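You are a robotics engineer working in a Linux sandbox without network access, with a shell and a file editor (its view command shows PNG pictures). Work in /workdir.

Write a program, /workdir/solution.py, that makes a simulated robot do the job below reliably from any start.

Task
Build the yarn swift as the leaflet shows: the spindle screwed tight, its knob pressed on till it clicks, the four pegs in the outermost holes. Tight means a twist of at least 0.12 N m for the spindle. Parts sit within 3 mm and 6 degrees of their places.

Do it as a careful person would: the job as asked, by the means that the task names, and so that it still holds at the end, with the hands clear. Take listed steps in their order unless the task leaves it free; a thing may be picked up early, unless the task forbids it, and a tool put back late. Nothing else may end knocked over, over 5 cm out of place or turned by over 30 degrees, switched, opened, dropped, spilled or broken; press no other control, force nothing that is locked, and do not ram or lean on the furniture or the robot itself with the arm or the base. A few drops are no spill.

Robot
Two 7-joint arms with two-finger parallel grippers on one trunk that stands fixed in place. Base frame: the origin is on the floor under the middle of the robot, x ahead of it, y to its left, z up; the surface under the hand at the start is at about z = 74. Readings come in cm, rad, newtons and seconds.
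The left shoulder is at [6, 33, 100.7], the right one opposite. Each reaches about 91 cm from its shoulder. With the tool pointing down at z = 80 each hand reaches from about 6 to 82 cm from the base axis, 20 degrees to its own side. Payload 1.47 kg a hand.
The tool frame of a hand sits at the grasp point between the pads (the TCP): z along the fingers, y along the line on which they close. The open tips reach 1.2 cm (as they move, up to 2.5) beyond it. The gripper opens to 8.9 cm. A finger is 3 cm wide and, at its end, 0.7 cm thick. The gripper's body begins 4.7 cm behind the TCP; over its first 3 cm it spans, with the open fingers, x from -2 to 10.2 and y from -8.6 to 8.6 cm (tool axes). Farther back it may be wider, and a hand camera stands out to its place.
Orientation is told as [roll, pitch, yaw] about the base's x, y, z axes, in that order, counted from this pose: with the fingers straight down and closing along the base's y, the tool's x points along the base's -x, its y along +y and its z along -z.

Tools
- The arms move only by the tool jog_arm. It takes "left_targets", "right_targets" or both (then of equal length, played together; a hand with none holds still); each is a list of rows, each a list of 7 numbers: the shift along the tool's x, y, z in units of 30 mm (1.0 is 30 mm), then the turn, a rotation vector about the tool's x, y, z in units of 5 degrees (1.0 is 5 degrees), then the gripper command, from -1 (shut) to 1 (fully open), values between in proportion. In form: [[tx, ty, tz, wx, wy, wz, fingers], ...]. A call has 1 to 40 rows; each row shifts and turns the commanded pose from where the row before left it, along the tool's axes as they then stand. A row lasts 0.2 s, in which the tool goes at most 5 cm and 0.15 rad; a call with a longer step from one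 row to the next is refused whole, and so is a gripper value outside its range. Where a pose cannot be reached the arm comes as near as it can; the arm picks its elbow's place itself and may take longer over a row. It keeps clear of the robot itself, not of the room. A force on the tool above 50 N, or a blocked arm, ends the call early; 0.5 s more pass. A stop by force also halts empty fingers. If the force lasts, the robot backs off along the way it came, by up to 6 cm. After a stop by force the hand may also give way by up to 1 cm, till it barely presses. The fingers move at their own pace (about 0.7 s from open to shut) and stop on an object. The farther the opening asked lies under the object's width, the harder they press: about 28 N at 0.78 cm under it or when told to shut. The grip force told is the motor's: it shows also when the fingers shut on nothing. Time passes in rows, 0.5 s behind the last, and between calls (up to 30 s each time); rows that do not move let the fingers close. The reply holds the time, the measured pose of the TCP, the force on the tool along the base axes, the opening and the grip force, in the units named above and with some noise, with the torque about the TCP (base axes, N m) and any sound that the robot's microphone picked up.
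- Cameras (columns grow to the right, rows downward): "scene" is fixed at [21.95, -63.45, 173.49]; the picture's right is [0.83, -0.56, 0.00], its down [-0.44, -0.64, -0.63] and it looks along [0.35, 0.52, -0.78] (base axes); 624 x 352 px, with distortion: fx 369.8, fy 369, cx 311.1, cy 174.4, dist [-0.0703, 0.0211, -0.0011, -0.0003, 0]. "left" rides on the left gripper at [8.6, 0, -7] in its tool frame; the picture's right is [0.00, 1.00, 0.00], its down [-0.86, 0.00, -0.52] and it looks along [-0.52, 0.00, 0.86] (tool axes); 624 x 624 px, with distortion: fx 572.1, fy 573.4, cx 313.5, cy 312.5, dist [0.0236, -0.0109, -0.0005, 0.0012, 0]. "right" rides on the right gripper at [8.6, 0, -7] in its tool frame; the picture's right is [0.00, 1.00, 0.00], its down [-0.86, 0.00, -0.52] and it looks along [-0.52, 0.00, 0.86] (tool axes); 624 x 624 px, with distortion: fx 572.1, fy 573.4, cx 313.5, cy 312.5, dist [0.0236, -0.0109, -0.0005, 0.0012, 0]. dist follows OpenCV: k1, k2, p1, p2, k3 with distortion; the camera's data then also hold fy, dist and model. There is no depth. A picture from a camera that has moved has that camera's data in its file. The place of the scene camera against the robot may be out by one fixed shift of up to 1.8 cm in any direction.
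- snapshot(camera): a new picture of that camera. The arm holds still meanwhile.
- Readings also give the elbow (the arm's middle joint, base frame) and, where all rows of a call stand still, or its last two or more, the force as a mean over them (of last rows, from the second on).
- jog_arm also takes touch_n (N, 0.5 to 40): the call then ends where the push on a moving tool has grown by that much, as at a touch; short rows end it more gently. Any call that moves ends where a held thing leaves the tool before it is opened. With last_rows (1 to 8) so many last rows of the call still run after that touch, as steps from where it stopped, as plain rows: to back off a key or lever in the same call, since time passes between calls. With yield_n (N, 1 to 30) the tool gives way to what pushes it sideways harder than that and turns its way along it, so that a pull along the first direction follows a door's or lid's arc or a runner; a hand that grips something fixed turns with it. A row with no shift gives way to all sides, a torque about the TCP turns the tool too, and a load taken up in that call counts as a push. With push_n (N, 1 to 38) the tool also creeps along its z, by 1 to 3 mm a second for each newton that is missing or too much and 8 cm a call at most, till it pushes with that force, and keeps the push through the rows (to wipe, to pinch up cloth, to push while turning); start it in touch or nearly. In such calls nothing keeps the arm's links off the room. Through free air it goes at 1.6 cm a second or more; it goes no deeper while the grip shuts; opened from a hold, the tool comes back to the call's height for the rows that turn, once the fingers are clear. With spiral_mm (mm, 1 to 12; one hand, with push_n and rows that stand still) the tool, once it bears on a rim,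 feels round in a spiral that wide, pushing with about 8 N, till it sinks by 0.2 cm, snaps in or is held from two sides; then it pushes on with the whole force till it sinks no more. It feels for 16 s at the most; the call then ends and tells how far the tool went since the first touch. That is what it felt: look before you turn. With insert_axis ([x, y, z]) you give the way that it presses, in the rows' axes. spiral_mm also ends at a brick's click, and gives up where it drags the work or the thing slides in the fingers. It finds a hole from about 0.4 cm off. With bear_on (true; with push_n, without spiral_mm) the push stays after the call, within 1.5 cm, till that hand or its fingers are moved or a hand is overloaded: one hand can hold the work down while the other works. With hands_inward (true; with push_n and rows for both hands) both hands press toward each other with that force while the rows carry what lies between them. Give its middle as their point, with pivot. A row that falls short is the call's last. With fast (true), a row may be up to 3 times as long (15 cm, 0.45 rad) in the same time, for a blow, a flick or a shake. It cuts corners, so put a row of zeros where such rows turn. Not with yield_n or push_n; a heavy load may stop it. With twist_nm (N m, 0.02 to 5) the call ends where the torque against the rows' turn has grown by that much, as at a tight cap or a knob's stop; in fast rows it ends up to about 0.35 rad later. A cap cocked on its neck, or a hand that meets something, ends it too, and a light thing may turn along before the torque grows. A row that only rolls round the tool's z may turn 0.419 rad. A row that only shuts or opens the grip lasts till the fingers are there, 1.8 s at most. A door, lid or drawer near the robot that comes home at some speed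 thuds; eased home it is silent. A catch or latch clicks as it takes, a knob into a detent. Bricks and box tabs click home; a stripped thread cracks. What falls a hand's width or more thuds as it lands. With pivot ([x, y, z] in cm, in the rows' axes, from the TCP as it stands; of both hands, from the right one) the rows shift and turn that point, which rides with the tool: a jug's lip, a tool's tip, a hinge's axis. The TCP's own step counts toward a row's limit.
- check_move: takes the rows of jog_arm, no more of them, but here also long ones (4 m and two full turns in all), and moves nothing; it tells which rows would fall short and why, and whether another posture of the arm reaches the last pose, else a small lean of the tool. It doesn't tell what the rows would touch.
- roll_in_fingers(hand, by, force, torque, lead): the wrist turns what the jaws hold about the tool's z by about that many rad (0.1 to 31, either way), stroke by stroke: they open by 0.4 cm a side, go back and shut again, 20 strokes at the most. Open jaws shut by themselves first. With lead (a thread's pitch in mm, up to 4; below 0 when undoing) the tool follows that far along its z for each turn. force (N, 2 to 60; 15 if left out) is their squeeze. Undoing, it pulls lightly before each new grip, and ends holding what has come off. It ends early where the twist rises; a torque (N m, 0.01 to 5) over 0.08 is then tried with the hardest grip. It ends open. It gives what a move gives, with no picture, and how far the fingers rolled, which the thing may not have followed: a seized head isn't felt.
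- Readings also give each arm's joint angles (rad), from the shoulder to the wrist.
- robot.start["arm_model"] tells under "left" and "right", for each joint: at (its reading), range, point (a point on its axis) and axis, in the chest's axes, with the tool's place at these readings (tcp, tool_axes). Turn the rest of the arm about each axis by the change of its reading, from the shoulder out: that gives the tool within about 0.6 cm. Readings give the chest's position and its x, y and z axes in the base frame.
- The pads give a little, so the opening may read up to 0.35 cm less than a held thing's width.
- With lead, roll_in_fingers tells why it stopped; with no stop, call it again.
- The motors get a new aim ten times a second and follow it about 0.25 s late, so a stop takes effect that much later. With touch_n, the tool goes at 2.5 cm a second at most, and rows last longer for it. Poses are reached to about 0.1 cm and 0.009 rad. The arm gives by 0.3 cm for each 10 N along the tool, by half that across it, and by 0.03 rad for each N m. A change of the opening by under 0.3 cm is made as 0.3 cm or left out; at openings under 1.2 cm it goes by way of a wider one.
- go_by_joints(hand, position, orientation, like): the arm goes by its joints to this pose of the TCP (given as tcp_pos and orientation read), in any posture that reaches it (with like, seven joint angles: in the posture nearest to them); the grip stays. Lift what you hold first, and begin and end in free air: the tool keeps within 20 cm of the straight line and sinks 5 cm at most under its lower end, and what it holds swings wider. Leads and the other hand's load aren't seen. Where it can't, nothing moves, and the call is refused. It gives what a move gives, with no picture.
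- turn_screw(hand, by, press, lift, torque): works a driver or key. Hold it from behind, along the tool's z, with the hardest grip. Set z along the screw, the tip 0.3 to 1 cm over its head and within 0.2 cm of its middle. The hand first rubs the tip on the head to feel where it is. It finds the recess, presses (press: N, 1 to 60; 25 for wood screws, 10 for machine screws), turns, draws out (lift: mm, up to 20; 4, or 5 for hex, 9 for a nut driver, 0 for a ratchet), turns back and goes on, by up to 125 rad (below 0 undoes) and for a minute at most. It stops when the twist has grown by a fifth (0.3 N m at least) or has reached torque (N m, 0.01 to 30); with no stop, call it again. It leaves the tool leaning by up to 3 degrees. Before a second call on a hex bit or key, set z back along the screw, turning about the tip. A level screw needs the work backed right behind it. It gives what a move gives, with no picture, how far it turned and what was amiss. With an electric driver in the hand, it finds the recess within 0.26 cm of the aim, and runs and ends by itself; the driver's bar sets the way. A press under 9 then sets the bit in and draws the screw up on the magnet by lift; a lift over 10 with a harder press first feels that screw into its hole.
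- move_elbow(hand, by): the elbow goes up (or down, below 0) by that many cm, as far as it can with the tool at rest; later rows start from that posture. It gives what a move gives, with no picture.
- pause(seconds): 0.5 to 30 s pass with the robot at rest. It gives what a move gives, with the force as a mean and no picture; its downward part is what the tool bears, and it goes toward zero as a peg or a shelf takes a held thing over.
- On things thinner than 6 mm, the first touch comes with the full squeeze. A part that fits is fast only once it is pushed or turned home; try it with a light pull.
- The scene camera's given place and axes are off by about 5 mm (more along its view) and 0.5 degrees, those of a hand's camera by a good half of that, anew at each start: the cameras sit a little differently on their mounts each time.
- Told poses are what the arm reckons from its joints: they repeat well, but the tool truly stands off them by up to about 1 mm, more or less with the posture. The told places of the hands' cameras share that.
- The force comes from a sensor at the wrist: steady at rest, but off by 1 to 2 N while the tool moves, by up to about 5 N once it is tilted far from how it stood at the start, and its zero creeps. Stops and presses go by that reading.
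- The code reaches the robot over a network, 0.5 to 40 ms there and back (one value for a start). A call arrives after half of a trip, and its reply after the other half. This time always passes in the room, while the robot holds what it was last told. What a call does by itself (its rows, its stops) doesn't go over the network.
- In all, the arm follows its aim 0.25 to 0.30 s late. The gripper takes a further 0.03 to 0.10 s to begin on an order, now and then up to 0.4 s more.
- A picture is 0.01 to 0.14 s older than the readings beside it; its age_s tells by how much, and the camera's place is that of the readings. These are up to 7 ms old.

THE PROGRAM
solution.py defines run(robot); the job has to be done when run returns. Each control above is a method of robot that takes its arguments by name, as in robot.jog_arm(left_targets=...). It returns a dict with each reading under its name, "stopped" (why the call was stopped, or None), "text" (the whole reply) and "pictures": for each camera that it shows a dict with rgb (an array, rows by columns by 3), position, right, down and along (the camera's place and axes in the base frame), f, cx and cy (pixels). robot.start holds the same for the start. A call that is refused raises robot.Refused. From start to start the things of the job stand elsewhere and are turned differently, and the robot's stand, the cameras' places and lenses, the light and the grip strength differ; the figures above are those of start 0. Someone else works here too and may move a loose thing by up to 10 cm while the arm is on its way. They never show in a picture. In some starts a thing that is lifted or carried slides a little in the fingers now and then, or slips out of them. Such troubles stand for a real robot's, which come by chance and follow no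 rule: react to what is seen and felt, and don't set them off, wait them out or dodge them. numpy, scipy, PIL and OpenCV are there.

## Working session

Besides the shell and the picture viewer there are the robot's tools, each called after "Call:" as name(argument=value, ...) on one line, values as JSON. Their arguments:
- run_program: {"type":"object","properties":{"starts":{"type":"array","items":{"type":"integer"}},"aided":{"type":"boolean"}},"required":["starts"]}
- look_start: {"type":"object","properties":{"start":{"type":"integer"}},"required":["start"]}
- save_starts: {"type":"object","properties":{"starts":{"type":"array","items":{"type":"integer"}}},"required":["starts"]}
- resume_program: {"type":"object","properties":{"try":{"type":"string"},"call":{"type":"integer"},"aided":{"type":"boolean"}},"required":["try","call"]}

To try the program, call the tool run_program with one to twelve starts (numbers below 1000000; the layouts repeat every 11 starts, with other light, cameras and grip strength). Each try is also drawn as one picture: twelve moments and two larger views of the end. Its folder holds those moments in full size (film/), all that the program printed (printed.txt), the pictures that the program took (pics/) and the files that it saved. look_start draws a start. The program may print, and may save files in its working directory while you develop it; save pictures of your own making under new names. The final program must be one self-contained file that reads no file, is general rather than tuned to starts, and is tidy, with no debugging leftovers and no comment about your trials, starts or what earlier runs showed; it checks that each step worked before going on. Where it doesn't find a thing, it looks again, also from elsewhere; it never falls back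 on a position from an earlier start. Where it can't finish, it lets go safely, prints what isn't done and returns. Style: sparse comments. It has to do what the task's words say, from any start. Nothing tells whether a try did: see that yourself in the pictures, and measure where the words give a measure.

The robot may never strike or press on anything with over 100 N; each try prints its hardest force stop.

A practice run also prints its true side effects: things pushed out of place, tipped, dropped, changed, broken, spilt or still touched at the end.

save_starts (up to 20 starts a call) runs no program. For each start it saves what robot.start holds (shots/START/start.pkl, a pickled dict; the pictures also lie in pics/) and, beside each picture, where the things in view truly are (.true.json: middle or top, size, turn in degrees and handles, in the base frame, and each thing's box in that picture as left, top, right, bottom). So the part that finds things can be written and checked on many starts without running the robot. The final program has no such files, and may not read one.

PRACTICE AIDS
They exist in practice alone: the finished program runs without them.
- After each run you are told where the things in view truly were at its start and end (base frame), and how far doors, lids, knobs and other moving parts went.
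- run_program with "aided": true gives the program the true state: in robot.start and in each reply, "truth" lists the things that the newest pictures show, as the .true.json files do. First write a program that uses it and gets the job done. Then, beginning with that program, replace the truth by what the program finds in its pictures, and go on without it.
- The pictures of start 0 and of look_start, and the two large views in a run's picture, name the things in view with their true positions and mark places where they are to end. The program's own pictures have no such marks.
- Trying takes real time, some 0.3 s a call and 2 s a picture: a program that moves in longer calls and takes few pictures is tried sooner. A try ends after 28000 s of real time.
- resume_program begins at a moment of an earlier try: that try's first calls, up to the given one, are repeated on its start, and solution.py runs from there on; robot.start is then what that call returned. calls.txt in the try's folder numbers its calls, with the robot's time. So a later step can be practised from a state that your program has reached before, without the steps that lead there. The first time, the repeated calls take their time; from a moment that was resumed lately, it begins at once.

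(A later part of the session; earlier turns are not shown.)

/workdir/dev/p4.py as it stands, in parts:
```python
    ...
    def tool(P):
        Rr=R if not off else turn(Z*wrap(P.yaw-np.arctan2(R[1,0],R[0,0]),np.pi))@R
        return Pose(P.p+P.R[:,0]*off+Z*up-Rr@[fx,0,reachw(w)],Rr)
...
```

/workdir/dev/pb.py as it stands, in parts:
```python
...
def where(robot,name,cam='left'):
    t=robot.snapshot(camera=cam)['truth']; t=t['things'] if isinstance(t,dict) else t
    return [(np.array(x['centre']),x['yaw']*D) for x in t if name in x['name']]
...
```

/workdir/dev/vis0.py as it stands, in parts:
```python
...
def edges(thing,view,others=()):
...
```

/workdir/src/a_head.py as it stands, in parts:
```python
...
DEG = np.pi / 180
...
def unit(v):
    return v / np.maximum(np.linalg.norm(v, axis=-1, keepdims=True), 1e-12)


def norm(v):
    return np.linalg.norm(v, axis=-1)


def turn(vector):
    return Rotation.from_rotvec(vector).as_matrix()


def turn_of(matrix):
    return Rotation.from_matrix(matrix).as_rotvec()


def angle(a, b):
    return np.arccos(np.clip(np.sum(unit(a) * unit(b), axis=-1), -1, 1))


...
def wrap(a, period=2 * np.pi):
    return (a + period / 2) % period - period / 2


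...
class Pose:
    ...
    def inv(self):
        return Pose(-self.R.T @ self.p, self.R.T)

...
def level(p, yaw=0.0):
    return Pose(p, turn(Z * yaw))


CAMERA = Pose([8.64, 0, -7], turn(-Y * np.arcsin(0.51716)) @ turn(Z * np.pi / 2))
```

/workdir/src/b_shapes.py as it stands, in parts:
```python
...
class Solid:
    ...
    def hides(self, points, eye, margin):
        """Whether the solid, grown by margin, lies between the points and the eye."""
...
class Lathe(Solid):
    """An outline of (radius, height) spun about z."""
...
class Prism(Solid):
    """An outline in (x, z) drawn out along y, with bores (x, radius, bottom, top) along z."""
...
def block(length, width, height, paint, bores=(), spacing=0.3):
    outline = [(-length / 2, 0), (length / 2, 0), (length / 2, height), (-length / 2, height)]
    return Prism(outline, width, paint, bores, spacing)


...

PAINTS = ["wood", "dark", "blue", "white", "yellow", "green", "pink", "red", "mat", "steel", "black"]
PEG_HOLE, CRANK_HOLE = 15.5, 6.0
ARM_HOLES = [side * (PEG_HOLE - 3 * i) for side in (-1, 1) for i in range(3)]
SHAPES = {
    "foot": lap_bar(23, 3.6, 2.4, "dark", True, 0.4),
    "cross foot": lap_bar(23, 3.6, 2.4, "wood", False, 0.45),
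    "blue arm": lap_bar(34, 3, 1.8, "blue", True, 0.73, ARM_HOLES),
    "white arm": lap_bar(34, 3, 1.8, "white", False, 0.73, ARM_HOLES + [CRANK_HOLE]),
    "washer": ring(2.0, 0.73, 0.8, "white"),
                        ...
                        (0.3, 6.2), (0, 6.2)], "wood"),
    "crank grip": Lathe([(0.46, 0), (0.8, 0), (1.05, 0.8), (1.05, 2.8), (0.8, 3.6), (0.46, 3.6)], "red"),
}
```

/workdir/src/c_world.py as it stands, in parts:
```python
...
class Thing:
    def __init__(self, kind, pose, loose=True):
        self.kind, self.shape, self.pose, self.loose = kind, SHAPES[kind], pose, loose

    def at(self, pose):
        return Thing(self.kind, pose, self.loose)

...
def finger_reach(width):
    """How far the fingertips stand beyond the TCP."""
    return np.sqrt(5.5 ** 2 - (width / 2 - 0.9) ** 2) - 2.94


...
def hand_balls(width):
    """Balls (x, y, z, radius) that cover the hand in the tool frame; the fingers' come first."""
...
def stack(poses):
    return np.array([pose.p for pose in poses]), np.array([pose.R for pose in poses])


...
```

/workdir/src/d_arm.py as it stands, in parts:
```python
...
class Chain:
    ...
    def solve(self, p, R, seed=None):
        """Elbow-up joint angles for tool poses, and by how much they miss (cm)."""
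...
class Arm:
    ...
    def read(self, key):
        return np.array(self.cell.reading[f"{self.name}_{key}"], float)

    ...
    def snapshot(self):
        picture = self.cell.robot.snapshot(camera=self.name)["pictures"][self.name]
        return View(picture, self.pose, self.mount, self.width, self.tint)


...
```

View /workdir/v/a.png

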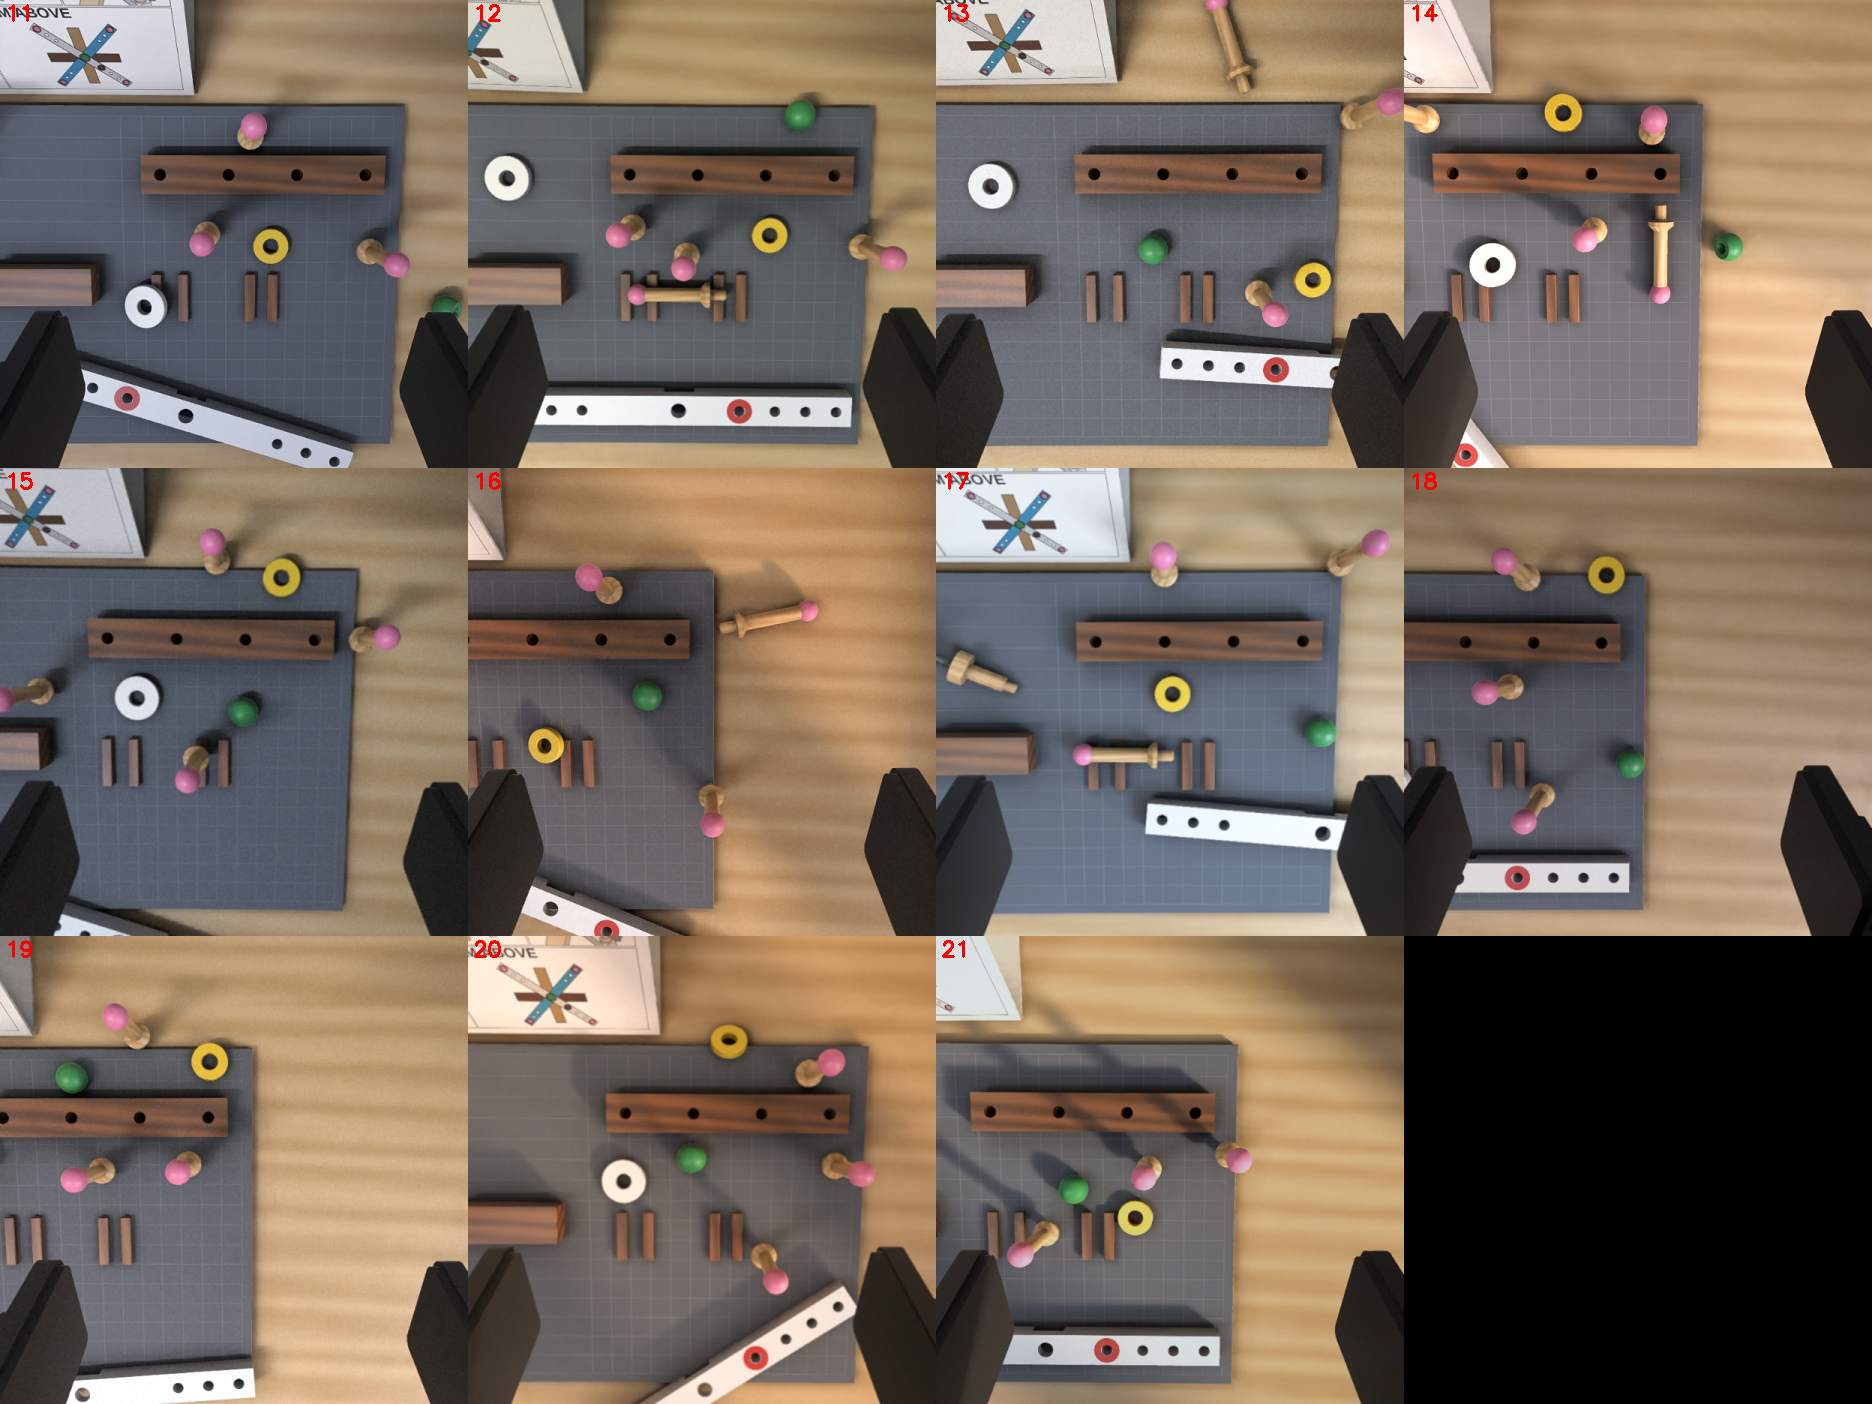

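View /workdir/v/b.png

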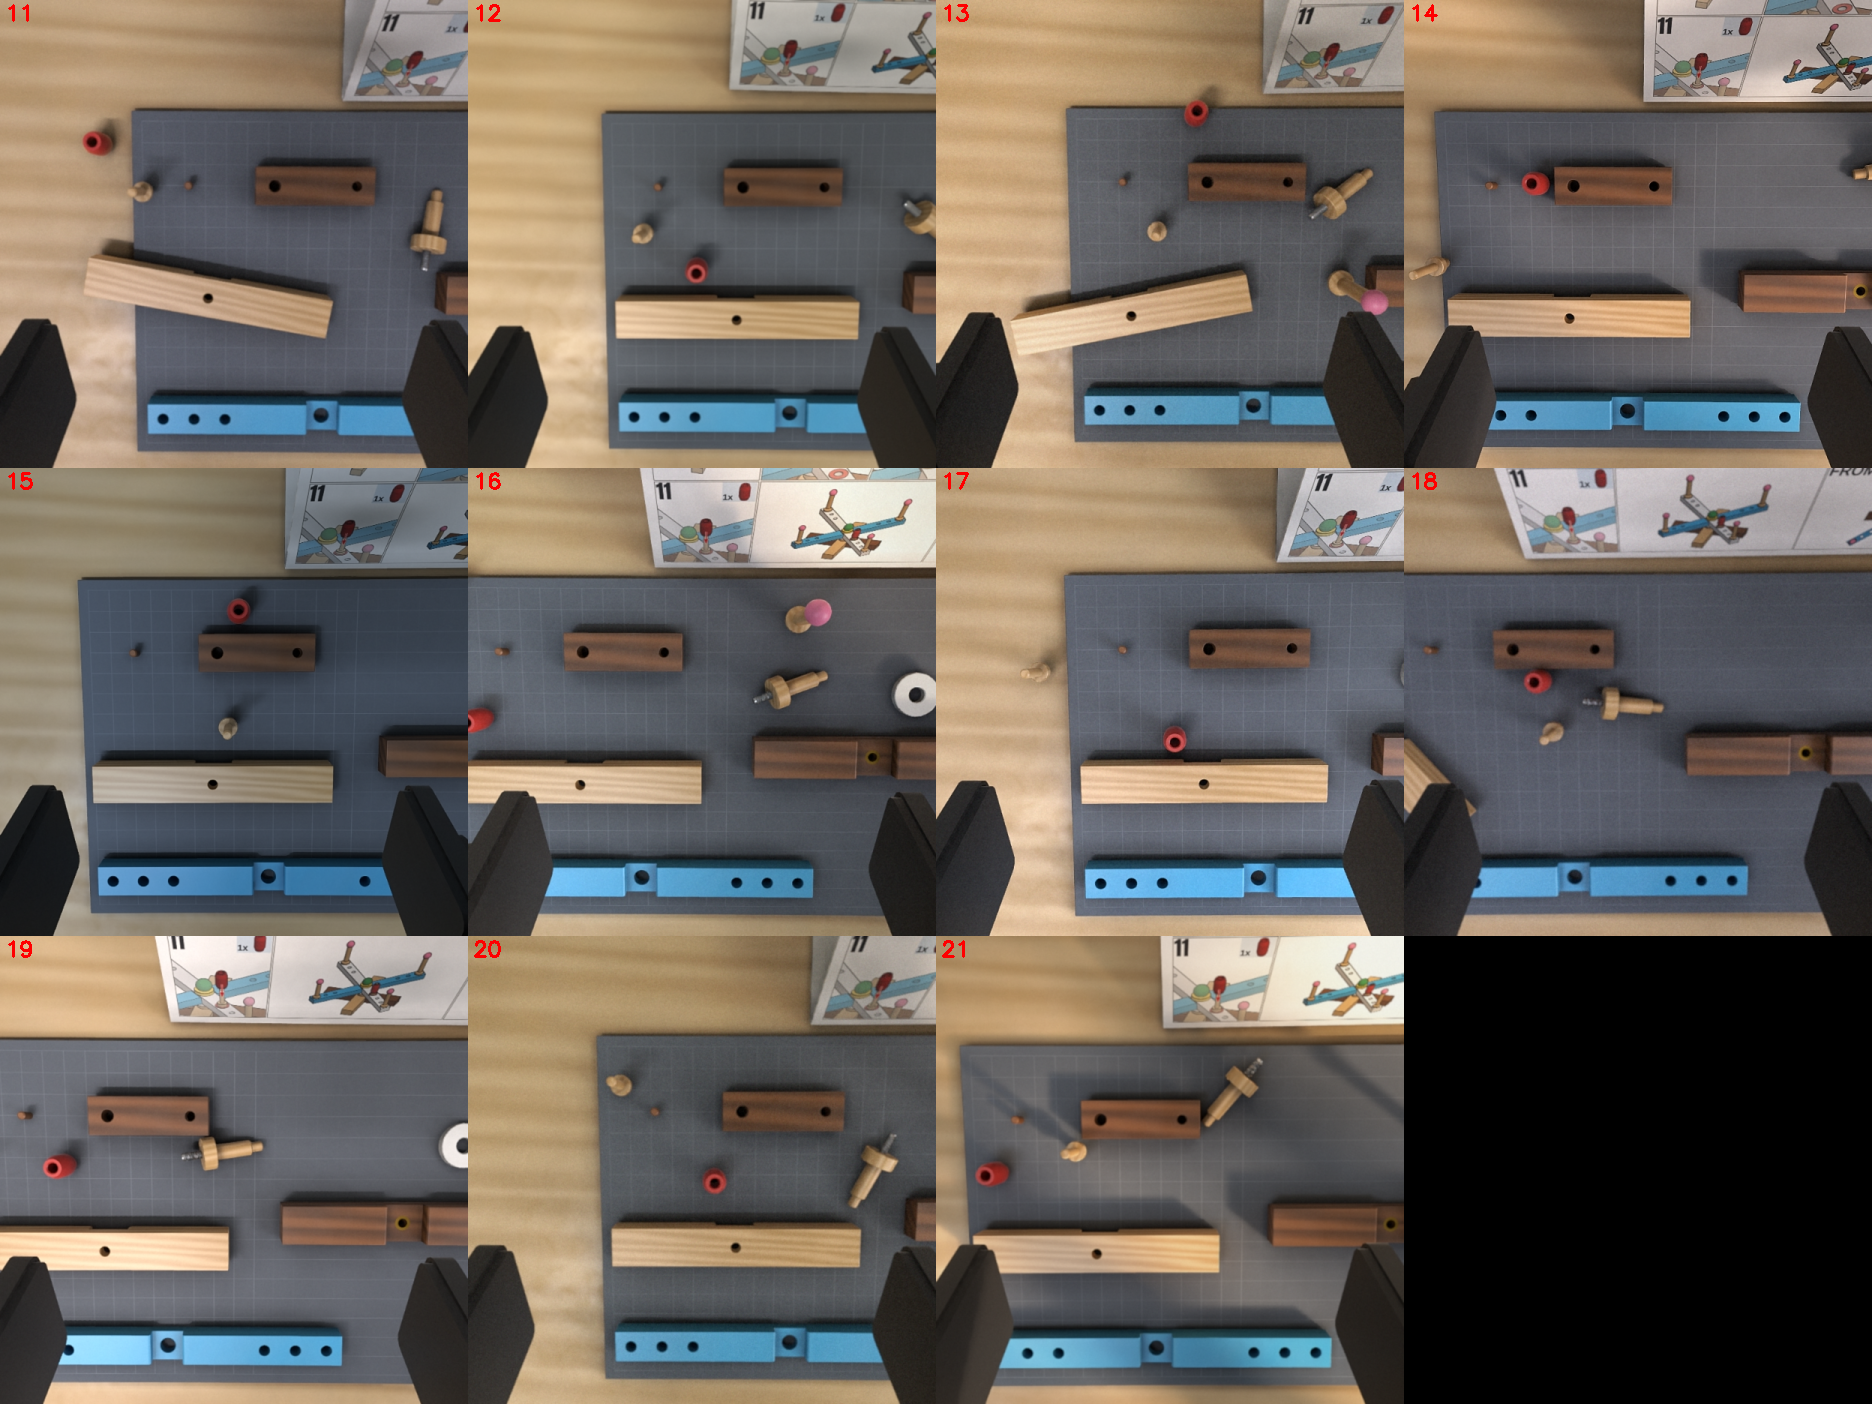

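```bash
cd /workdir
cat > dev/lib.py <<'E'
import glob,pickle,sys,time,os
for _f in sorted(glob.glob('/workdir/src/*.py')): exec(compile(open(_f).read(),_f,'exec'))
np.set_printoptions(precision=2,suppress=True,linewidth=170)
def load(s):
    log=pickle.load(open(f'/workdir/data/sv/{s}.pkl','rb'))
    for l in log: l['pic']['rgb']=cv2.imdecode(l['pic']['rgb'],1); l['tool']=Pose(*l['tool'])
    return log
E
python3 - <<'E'
exec(open('dev/lib.py').read())
print(cv2.__version__)
for s in range(11,22):
    log=load(s)
    for h in ('left','right'):
        l=[l for l in log if l['hand']==h][0]; p=l['pic']
        told=Pose(p['position'],turn(turn_of(np.array([p[k] for k in('right','down','along')]).T)))
        d=CAMERA.inv()@l['tool'].inv()@told
        print(s,h[0],d.p,turn_of(d.R)/DEG,p['f'],p['fy'],p['cx'],p['cy'],p['model'],p['dist'][:2],p['rgb'].shape[:2],[round(l['width'],2) for l in log if l['hand']==h][:4])
E
```

```text
4.12.0
11 l [-0.02  0.02  0.02] [-0.02 -0.04 -0.03] 572.1 573.4 313.5 312.5 radial [ 0.02 -0.01] (624, 624) [8.89, 6.61, 4.41, 2.2]
11 r [0.04 0.02 0.02] [ 0.01 -0.    0.02] 572.1 573.4 313.5 312.5 radial [ 0.02 -0.01] (624, 624) [8.89, 6.61, 4.41, 2.2]
12 l [ 0.05 -0.    0.  ] [-0.05  0.04 -0.  ] 572.1 573.4 313.5 312.5 radial [ 0.02 -0.01] (624, 624) [8.88, 6.6, 4.39, 2.21]
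12 r [-0.05 -0.02  0.  ] [ 0.06 -0.04 -0.07] 572.1 573.4 313.5 312.5 radial [ 0.02 -0.01] (624, 624) [8.88, 6.6, 4.39, 2.21]
13 l [ 0.   -0.06  0.02] [-0.03 -0.    0.02] 572.1 573.4 313.5 312.5 radial [ 0.02 -0.01] (624, 624) [8.87, 6.6, 4.4, 2.19]
13 r [-0.06  0.03  0.01] [ 0.09  0.01 -0.01] 572.1 573.4 313.5 312.5 radial [ 0.02 -0.01] (624, 624) [8.87, 6.6, 4.4, 2.19]
14 l [0.03 0.03 0.02] [ 0.1  -0.06  0.06] 572.1 573.4 313.5 312.5 radial [ 0.02 -0.01] (624, 624) [8.88, 6.59, 4.41, 2.21]
14 r [-0.02 -0.03  0.02] [ 0.09 -0.04 -0.02] 572.1 573.4 313.5 312.5 radial [ 0.02 -0.01] (624, 624) [8.88, 6.59, 4.41, 2.21]
15 l [-0.02 -0.    0.  ] [ 0.02 -0.   -0.01] 572.1 573.4 313.5 312.5 radial [ 0.02 -0.01] (624, 624) [8.88, 6.6, 4.4, 2.2]
15 r [0.01 0.05 0.01] [-0.01  0.01 -0.01] 572.1 573.4 313.5 312.5 radial [ 0.02 -0.01] (624, 624) [8.88, 6.6, 4.4, 2.2]
16 l [-0.01 -0.02  0.01] [-0.04 -0.06 -0.1 ] 572.1 573.4 313.5 312.5 radial [ 0.02 -0.01] (624, 624) [8.88, 6.6, 4.39, 2.21]
16 r [-0.05  0.05  0.01] [-0.06 -0.08 -0.01] 572.1 573.4 313.5 312.5 radial [ 0.02 -0.01] (624, 624) [8.88, 6.6, 4.39, 2.21]
17 l [ 0.03  0.03 -0.01] [ 0.06  0.02 -0.08] 572.1 573.4 313.5 312.5 radial [ 0.02 -0.01] (624, 624) [8.88, 6.6, 4.41, 2.19]
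17 r [-0.03 -0.06  0.01] [-0.01  0.02 -0.04] 572.1 573.4 313.5 312.5 radial [ 0.02 -0.01] (624, 624) [8.88, 6.6, 4.41, 2.19]
18 l [-0.04 -0.05 -0.02] [-0.03  0.04  0.  ] 572.1 573.4 313.5 312.5 radial [ 0.02 -0.01] (624, 624) [8.88, 6.6, 4.4, 2.2]
18 r [-0.02  0.07  0.02] [ 0.05 -0.02  0.03] 572.1 573.4 313.5 312.5 radial [ 0.02 -0.01] (624, 624) [8.88, 6.6, 4.4, 2.2]
19 l [ 0.04 -0.   -0.01] [ 0.03 -0.01 -0.07] 572.1 573.4 313.5 312.5 radial [ 0.02 -0.01] (624, 624) [8.87, 6.61, 4.39, 2.2]
19 r [-0.04  0.03 -0.01] [0.08 0.01 0.01] 572.1 573.4 313.5 312.5 radial [ 0.02 -0.01] (624, 624) [8.87, 6.61, 4.39, 2.2]
20 l [ 0.05 -0.03  0.03] [-0.07  0.01 -0.  ] 572.1 573.4 313.5 312.5 radial [ 0.02 -0.01] (624, 624) [8.87, 6.6, 4.4, 2.2]
20 r [-0.08 -0.   -0.03] [ 0.02 -0.03 -0.1 ] 572.1 573.4 313.5 312.5 radial [ 0.02 -0.01] (624, 624) [8.87, 6.6, 4.4, 2.2]
21 l [0.01 0.01 0.02] [-0.   -0.08  0.  ] 572.1 573.4 313.5 312.5 radial [ 0.02 -0.01] (624, 624) [8.88, 6.6, 4.39, 2.21]
21 r [0.01 0.08 0.01] [-0.07  0.01  0.07] 572.1 573.4 313.5 312.5 radial [ 0.02 -0.01] (624, 624) [8.88, 6.6, 4.39, 2.21]
```

```bash
cd /workdir && cat > src/e_sight.py <<'E'


# ---------------------------------------------------------------- pictures

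def sample(image, uv):
    flat = np.asarray(uv, np.float32).reshape(-1, 2)
    grid = np.concatenate([flat, np.zeros((1024 - len(flat) % 1024, 2), np.float32)]).reshape(-1, 1024, 2)
    values = cv2.remap(image, grid, None, cv2.INTER_LINEAR, borderMode=cv2.BORDER_REPLICATE)
    return values.reshape(-1, *image.shape[2:])[:len(flat)].reshape(*uv.shape[:-1], *image.shape[2:])


def disc(radius):
    return cv2.getStructuringElement(cv2.MORPH_ELLIPSE, (2 * radius + 1,) * 2)


def likeness(colours, paint):
    """How well white-balanced colours go with a paint, from 0 to 1."""
    red, green, blue = np.moveaxis(np.log(colours + 6), -1, 0)
    traits = np.stack([red - green, blue - green, np.maximum(np.maximum(red, green), blue) - np.log(106)], -1)
    low, high = np.array(COLOURS[paint], np.float32)
    off = np.maximum(np.maximum(low - traits, traits - high), 0) / np.float32([0.06, 0.06, 0.15])
    return np.exp(-0.5 * np.sum(off ** 2, -1))


class View:
    """A hand camera's picture, freed of distortion and colour cast."""

    def __init__(self, picture, mount, width, tint):
        axes = np.array([picture[key] for key in ("right", "down", "along")]).T
        self.tool = Pose(picture["position"], turn(turn_of(axes))) @ CAMERA.inv()
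        self.focal = np.array([picture["f"], picture.get("fy", picture["f"])])
        self.centre = np.array([picture["cx"], picture["cy"]])
        self.size, self.width = np.array(picture["rgb"].shape[1::-1]), width
        lens = np.r_[np.c_[np.diag(self.focal), self.centre], [Z]]
        maps = cv2.initUndistortRectifyMap(lens, np.array(picture.get("dist", np.zeros(5))), None, lens,
                                           self.size.tolist(), cv2.CV_32FC1)
        image = cv2.remap(np.float32(picture["rgb"]), *maps, cv2.INTER_LINEAR, borderMode=cv2.BORDER_REPLICATE)
        self.image = cv2.GaussianBlur(image, (0, 0), 0.8) / np.float32(tint)
        self.mounted(mount)

    def mounted(self, mount):
        self.pose = self.tool @ mount
        self.open = np.zeros(self.size[::-1], np.uint8)
        self.open[7:-7, 7:-7] = 1
        balls = hand_balls(round(self.width, 1))
        centres, radii = self.tool(balls[balls[:, 2] > -5, :3]), balls[balls[:, 2] > -5, 3]
        for uv, radius in zip(self.pixels(centres), radii * self.focal[0] / self.pose.local(centres)[:, 2]):
            cv2.circle(self.open, np.round(uv).astype(int), int(1.1 * radius), 0, -1)
        self.open = cv2.morphologyEx(self.open, cv2.MORPH_OPEN, disc(12))

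    def pixels(self, points):
        local = self.pose.local(points)
        return local[..., :2] / np.maximum(local[..., 2:], 0.5) * self.focal + self.centre

    def rays(self, uv):
        return np.c_[(uv - self.centre) / self.focal, np.ones(len(uv))] @ self.pose.R.T

    def cells(self, uv):
        """Index arrays (row, column) for pixel places."""
        return tuple(np.moveaxis(np.clip(uv + 0.5, 0, self.size - 1).astype(int), -1, 0)[::-1])

    def silhouettes(self, things):
        mask = np.zeros_like(self.open)
        for thing in things:
            uv = self.pixels(thing.pose(thing.shape.points))
            cv2.fillConvexPoly(mask, cv2.convexHull(np.round(uv).astype(np.int32)), 1)
        return mask

    @functools.cached_property
    def spread_edges(self):
        """For eight directions, how near a clear edge of that direction is (0 to 255)."""
        gx, gy = (cv2.Sobel(self.image, cv2.CV_32F, *order, scale=1 / 8) for order in ((1, 0), (0, 1)))
        a, b = np.sum(gx * gx - gy * gy, -1), np.sum(2 * gx * gy, -1)
        strength, direction = np.clip((np.hypot(a, b) ** 0.5 - 4) / 6, 0, 1) * self.open, np.arctan2(b, a) / 2
        layers = [np.uint8(255 * strength * (np.abs(wrap(direction - i * np.pi / 8, np.pi)) < 0.33)) for i in range(8)]
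        return np.array([cv2.blur(cv2.dilate(layer, disc(3)), (5, 5)) for layer in layers])

    def outline(self, thing, others=(), hand=True):
        """The thing's edge samples that show: index, silhouette flag, pixel place and outward normal."""
        shape, pose, eye = thing.shape, thing.pose, self.pose.p
        index, rim = shape.contour(pose.local(eye))
        points = pose(shape.points[index])
        uv = self.pixels(points)
        shown = self.open[self.cells(uv)] > 0 if hand else ((uv > 8) & (uv < self.size - 9)).all(1)
        shown[shown] = self.unhidden(points[shown], thing, others)
        index, rim, points, uv = index[shown], rim[shown], points[shown], uv[shown]
        normal = unit(self.pixels(points + 0.02 * shape.tangents[index] @ pose.R.T) - uv)[:, ::-1] * [1, -1]
        outward = self.pixels(points + 0.02 * (shape.one[index] + shape.other[index]) @ pose.R.T) - uv
        return index, rim, uv, normal * np.where(np.sum(normal * outward, 1) < 0, -1, 1)[:, None]

    def faces(self, thing, others=()):
        """The thing's skin samples that show: index and pixel place."""
        points = thing.pose(thing.shape.skin)
        facing = np.sum(unit(self.pose.p - points) * (thing.shape.skin_normals @ thing.pose.R.T), 1) > 0.45
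        uv = self.pixels(points)
        index = np.flatnonzero(facing & (self.open[self.cells(uv)] > 0))
        index = index[self.unhidden(points[index], thing, others)]
        return index, uv[index]

    def unhidden(self, points, thing, others):
        shown, eye = np.ones(len(points), bool), self.pose.p
        for other in [thing] + [other for other in others if other is not thing]:
            a, b = other.middle - eye, thing.middle - eye
            if shown.any() and angle(a, b) < 1.3 * (other.shape.radius / norm(a) + thing.shape.radius / norm(b)):
                shown[shown] = ~other.shape.hides(other.pose.local(points[shown]), other.pose.local(eye),
                                                  -0.04 if other is thing else 0.0)
        return shown

    def nearest_edges(self, uv, normal, reach, paint=None):
        """Along each normal, the offset of the likeliest edge within reach, and how clear that edge is."""
        steps = np.arange(-reach - 3, reach + 4)
        places = uv[:, None] + normal[:, None] * steps[:, None]
        colours = sum(sample(self.image, places + side * normal[:, None, ::-1] * [1, -1]) for side in (-1.5, 0, 1.5)) / 3
        slope = norm(colours[:, 2:] - colours[:, :-2])[:, 1:-1] / 2
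        before, here, after, offsets = slope[:, :-2], slope[:, 1:-1], slope[:, 2:], steps[3:-3]
        clear = np.where((here >= before) & (here > after), np.maximum(here - 2.5, 0) / (here + 5), 0)
        if paint is not None:
            alike = np.ones(colours.shape[:2])
            for i in np.unique(paint[paint >= 0]):
                alike[paint == i] = likeness(colours[paint == i], PAINTS[i])
            clear = clear * (0.2 + 0.8 * alike[:, :-6]) * (1 - 0.4 * alike[:, 6:] * (paint >= 0)[:, None])
        best = np.arange(len(uv)), np.argmax(clear * np.exp(-(offsets / reach) ** 2), 1)
        bend = np.minimum(before[best] - 2 * here[best] + after[best], -1e-6)
        return offsets[best[1]] + np.clip(0.5 * (before[best] - after[best]) / bend, -0.5, 0.5), clear[best]


def align(pairs, slack, frame, reaches, others=(), hand=True):
    """Moves the things of (thing, view) pairs as one body onto the pictures' edges.

    slack: how far the body may be off along and about the axes of frame. Returns the motion.
    """
    things, moved = list({id(thing): thing for thing, _ in pairs}.values()), Pose()
    for reach in reaches:
        matches = []
        for thing, view in pairs:
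            index, rim, uv, normal = view.outline(thing, others, hand)
            if len(index) > 2:
                offset, clear = view.nearest_edges(uv, normal, reach, np.where(rim, thing.shape.paint[index], -1))
                matches.append((thing, view, index, uv + normal * offset[:, None], normal, clear * (0.4 + 0.6 * rim)))
        for _ in range(3):
            off = frame.inv() @ moved @ frame
            stiffness = np.diag(np.array(slack, float) ** -2)
            pull = -stiffness @ np.r_[off.p, turn_of(off.R)]
            for thing, view, index, goal, normal, weight in matches:
                points = thing.pose(thing.shape.points[index])
                miss, local = np.sum(normal * (goal - view.pixels(points)), 1), view.pose.local(points)
                slope = np.c_[normal, -np.sum(normal * local[:, :2], 1) / local[:, 2]] * view.focal[0] / local[:, 2:]
                slope = slope @ view.pose.R.T @ frame.R
                J = np.c_[slope, np.cross(frame.local(points) - off.p, slope)]
                weight = weight / (1 + (3 * miss / reach) ** 2) ** 2 / reach ** 2
                stiffness, pull = stiffness + J.T @ (J * weight[:, None]), pull + J.T @ (weight * miss)
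            step = np.linalg.solve(stiffness, pull)
            change = frame @ Pose(off.p + step[:3], turn(step[3:]) @ off.R) @ frame.inv() @ moved.inv()
            moved = change @ moved
            for thing in things:
                thing.pose = change @ thing.pose
    return moved


def fit(things, views, slack, reaches=(10, 6, 4, 3), others=(), frame=None):
    frame = frame or Pose(things[0].middle)
    return align(list(itertools.product(things, views)), slack, frame, reaches, others)


class FingerEdges:
    """The straight edges of both fingertips that the hand's camera sees, at one opening."""

    def __init__(self, width):
        y, z = width / 2 - 0.0015 * (width - 4), finger_reach(width)
        ends = np.array([[(-1.452, 0, -0.7), (-1.452, 0, -1.9)], [(-1.1, 0, -0.22), (1.0, 0, -0.22)],
                         [(1.521, 0.35, -0.256), (1.521, 0.585, -0.256)], [(1.601, 0.685, -0.6), (1.601, 0.685, -1.5)]])
        ends = np.concatenate([(ends + [0, y, z]) * [1, side, 1] for side in (-1, 1)])
        self.points = np.concatenate([np.linspace(*pair, 12) for pair in ends])
        self.tangents = self.one = self.other = np.repeat(unit(ends[:, 1] - ends[:, 0]), 12, 0)
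        self.paint, self.middle, self.radius = np.full(len(self.points), -1), np.zeros(3), 0.0

    def contour(self, eye):
        return np.arange(len(self.points)), np.ones(len(self.points), bool)


def camera_mount(views):
    """Where the camera sits on the hand, from pictures of the fingers at several openings."""
    pairs = [(Thing(None, CAMERA.inv(), shape=FingerEdges(view.width)), view) for view in views]
    shifts = np.array(list(itertools.product(np.arange(-0.7, 0.71, 0.05), repeat=2))) @ np.eye(3)[:2]
    shifts = np.concatenate([shifts + depth * Z for depth in np.arange(-1.2, 1.21, 0.15)])
    hits = 0
    for fingers, view in pairs:
        view.pose, view.open = Pose(), np.ones_like(view.open)
        index, _, _, normal = view.outline(fingers, hand=False)
        uv = view.pixels(fingers.pose(fingers.shape.points[index]) + shifts[:, None])
        hits = hits + view.spread_edges[(directions(normal), *view.cells(uv))].sum(1)
    for fingers, _ in pairs:
        fingers.pose = fingers.pose.moved(shifts[np.argmax(hits)])
    align(pairs, [1, 1, 1, 0.02, 0.02, 0.02], Pose(), (8, 5, 3, 3, 2), hand=False)
    return pairs[0][0].pose.inv()


def directions(normal):
    return np.round(np.arctan2(normal[:, 1], normal[:, 0]) / (np.pi / 8)).astype(int) % 8
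E
python3 - <<'E'
import re
s=open('/workdir/src/c_world.py').read()
s=s.replace('''    def __init__(self, kind, pose, loose=True):
        self.kind, self.shape, self.pose, self.loose = kind, SHAPES[kind], pose, loose
''','''    def __init__(self, kind, pose, loose=True, shape=None):
        self.kind, self.shape, self.pose, self.loose = kind, shape or SHAPES[kind], pose, loose
''')
open('/workdir/src/c_world.py','w').write(s)
s=open('/workdir/src/d_arm.py').read()
s=s.replace("View(picture, self.pose, self.mount, self.width, self.tint)","View(picture, self.mount, float(self.read(\"width\")), self.tint)")
open('/workdir/src/d_arm.py','w').write(s)
E
cat > dev/t2.py <<'E'
exec(open('dev/lib.py').read())
M={}
for s in range(11,22):
    log=load(s)
    for h in ('left','right'):
        t=time.time()
        vs=[View(l['pic'],CAMERA,l['width'],np.ones(3)) for l in log if l['hand']==h][:4]
        m=camera_mount(vs); d=CAMERA.inv()@m; M[s,h]=(m.p,m.R)
        print(s,h[0],d.p,turn_of(d.R)/DEG,round(time.time()-t,2))
pickle.dump(M,open('data/mounts.pkl','wb'))
E
python3 dev/t2.py
```

```text
11 l [-0.16 -0.07  0.23] [ 0.01  0.25 -0.15] 0.92
11 r [-0.19 -0.01 -0.17] [-0.3  -0.04 -0.21] 0.77
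12 l [ 0.04 -0.36 -0.35] [ 0.05 -0.05 -0.07] 0.79
12 r [-0.05  0.15 -0.12] [-0.17 -0.11 -0.4 ] 0.78
13 l [-0.02 -0.03 -0.51] [0.03 0.25 0.13] 0.83
13 r [0.14 0.06 0.38] [-0.21 -0.09  0.15] 0.88
14 l [-0.35 -0.35 -0.26] [-0.09 -0.   -0.12] 0.85
14 r [0.05 0.12 0.34] [-0.16 -0.36  0.24] 0.86
15 l [ 0.11 -0.16 -0.62] [ 0.18  0.11 -0.07] 0.81
15 r [-0.17  0.03  0.23] [-0.21  0.01 -0.21] 0.84
16 l [-0.14 -0.24 -0.11] [ 0.03 -0.29 -0.09] 0.83
16 r [0.08 0.3  0.13] [-0.32 -0.28  0.19] 0.8
17 l [-0.19  0.04  0.37] [-0.48  0.11  0.14] 0.89
17 r [-0.06  0.19  0.24] [-0.17 -0.08  0.04] 0.77
18 l [-0.15  0.01  0.17] [-0.04  0.34  0.16] 0.78
18 r [ 0.34  0.32 -0.38] [-0.14  0.22  0.07] 0.84
19 l [ 0.02 -0.12  0.48] [-0.29  0.22 -0.22] 0.85
19 r [-0.23 -0.25  0.05] [-0.03 -0.37 -0.08] 0.86
20 l [-0.04  0.2   0.72] [-0.18  0.14 -0.18] 0.86
20 r [ 0.23  0.11 -0.21] [ 0.29 -0.08  0.11] 0.85
21 l [-0.08  0.24  0.13] [0.32 0.1  0.17] 0.83
21 r [-0.01 -0.01  0.13] [-0.18 -0.31 -0.11] 0.95
```

```bash
cd /workdir && python3 - <<'E'
s=open('/workdir/src/b_shapes.py').read()
s=s.replace('''PAINTS = ["wood", "dark", "blue", "white", "yellow", "green", "pink", "red", "mat", "steel", "black"]
''','''# The least and the most of log(red / green), log(blue / green) and log brightness against the grey board.
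COLOURS = {
    "wood": [(-9, -9, -9), (9, 9, 9)],
    "dark": [(-9, -9, -9), (9, 9, 9)],
    "blue": [(-9, -9, -9), (9, 9, 9)],
    "white": [(-9, -9, -9), (9, 9, 9)],
    "yellow": [(-9, -9, -9), (9, 9, 9)],
    "green": [(-9, -9, -9), (9, 9, 9)],
    "pink": [(-9, -9, -9), (9, 9, 9)],
    "red": [(-9, -9, -9), (9, 9, 9)],
    "grey": [(-9, -9, -9), (9, 9, 9)],
    "steel": [(-9, -9, -9), (9, 9, 9)],
}
PAINTS = list(COLOURS)
''')
s=s.replace('''(0.46, 3.6)], "red"),
}''','''(0.46, 3.6)], "red"),
    "board": block(34, 82, 0.9, "grey", spacing=1.0),
    "long rack": block(22.2, 3.6, 2, "dark", [(x, 0.54, 0, 2) for x in (-9.3, -3.1, 3.1, 9.3)]),
    "short rack": block(10.9, 3.6, 2, "dark", [(3.75, 0.54, 0, 2), (-3.75, 0.45, 0, 2)]),
    "rail": block(4.6, 1, 0.6, "dark"),
    "dowel": Lathe([(0, 0), (0.35, 0), (0.35, 1.1), (0, 1.1)], "dark"),
    "leaflet": Prism([(0, 0), (14, 0), (14, 26.5), (13.5, 26.5)], 42, "white", spacing=1.0),
}
FIXTURES = [("long rack", 10.5, -27.8, 90), ("short rack", 10, 23.75, 90), ("dowel", 10, 35.4, 0)]
FIXTURES += [("rail", -1.5, y, 0) for y in (-17.6, -20.2, -26.5, -28.7)]''')
open('/workdir/src/b_shapes.py','w').write(s)
E
cat >> dev/lib.py <<'E'
NAMES={'cross foot':'cross foot','glide washer':'washer','blue swift arm':'blue arm','white swift arm':'white arm','hub disc':'hub disc','skein peg':'peg','crank pin':'crank pin','crank grip':'crank grip','spindle':'spindle','spindle knob':'knob','swift foot':'foot','swift work board':'board'}
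def truth_of(log):
    T={}
    for l in log:
        for t in l['truth'] or []: T[t['name'],tuple(t['centre'])]=t
    return list(T.values())
def draw(view,things,s=1,box=None):
    im=np.ascontiguousarray(np.clip(view.image[...,::-1],0,255).astype(np.uint8)); x0=y0=0
    if box is not None: x0,y0,w,h=box; im=im[y0:y0+h,x0:x0+w]
    im=cv2.resize(im,None,fx=s,fy=s,interpolation=cv2.INTER_CUBIC)
    for t in things:
        i,sil,uv,n=view.outline(t,things)
        for u,k in zip(uv,sil): cv2.circle(im,tuple(np.round(((u-[x0,y0]+.5)*s-.5)*16).astype(int)),12,(0,255,0) if k else (0,0,255),-1,cv2.LINE_AA,4)
    return im
def tile(ims,cols):
    ims=list(ims)+[ims[0]*0]*(-len(ims)%cols)
    return np.vstack([np.hstack(ims[i:i+cols]) for i in range(0,len(ims),cols)])
E
cat > dev/t3.py <<'E'
exec(open('dev/lib.py').read())
M=pickle.load(open('data/mounts.pkl','rb')); C={}; FX={}
for s in range(11,22):
    log=load(s); T=truth_of(log); log=[l for l in log if l['tag']=='survey']
    y0=[t for t in T if t['name']=='blue swift arm'][0]['centre'][1]-22.5
    things=[Thing('board',level([65,y0,74]))]+[Thing(k,level([65+x,y0+y,74.9],a*DEG)) for k,x,y,a in FIXTURES]
    things.append(Thing('foot',level([65,y0,74.9],-np.pi/2)))
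    for t in T:
        k=NAMES[t['name']]
        if k in('board','foot') or t['tilt']>2: continue
        p=level(t['centre'],t['yaw']*DEG); things.append(Thing(k,p@Pose(-SHAPES[k].middle)))
    for h in('left','right'):
        vs=[View(l['pic'],Pose(*M[s,h]),l['width'],np.ones(3)) for l in log if l['hand']==h]
        mat=[]
        for v in vs:
            i,uv=v.faces(things[0],things); mat.append(sample(v.image,uv))
        tint=np.median(np.concatenate(mat),0)/100
        print(s,h[0],tint,[int(np.median(m[:,1])) if len(m) else 0 for m in mat])
        for t in things:
            u=t.at(t.pose)
            if sum(len(v.outline(u)[0]) for v in vs)<30: continue
            if t.kind!='board': fit([u],vs,[.3,.3,.3,.01,.01,.01],(6,4,3),[o for o in things if o is not t])
            FX.setdefault((t.kind,h),[]).append(u.pose.p-t.pose.p)
            for v in vs:
                i,uv=v.faces(u,[o for o in things if o is not t])
                if len(i):
                    c=sample(v.image,uv)/tint
                    for p in np.unique(u.shape.skin_paint[i]): C.setdefault((PAINTS[p],t.kind),[]).append(c[u.shape.skin_paint[i]==p])
        for v in vs:
            g=np.array([(x,y,74) for x in np.arange(32,46) for y in np.arange(-60,60,2)],float); uv=v.pixels(g); uv=uv[v.open[v.cells(uv)]>0]
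            if len(uv): C.setdefault(('table',''),[]).append(sample(v.image,uv)/tint)
for k,c in sorted(C.items()):
    c=np.log(np.concatenate(c)+6); f=np.c_[c[:,0]-c[:,1],c[:,2]-c[:,1],c.max(1)-np.log(106)]
    print(k,len(f),*np.percentile(f,[5,20,50,80,95],axis=0).T)
for k,d in sorted(FX.items()): print(k,len(d),np.median(d,0),np.std(d,0))
E
time python3 dev/t3.py
```

```text
Traceback (most recent call last):
  File "/workdir/dev/t3.py", line 9, in <module>
    k=NAMES[t['name']]
      ~~~~~^^^^^^^^^^^
KeyError: 'swift leaflet'

real	0m0.642s
user	0m0.772s
sys	0m0.064s
```

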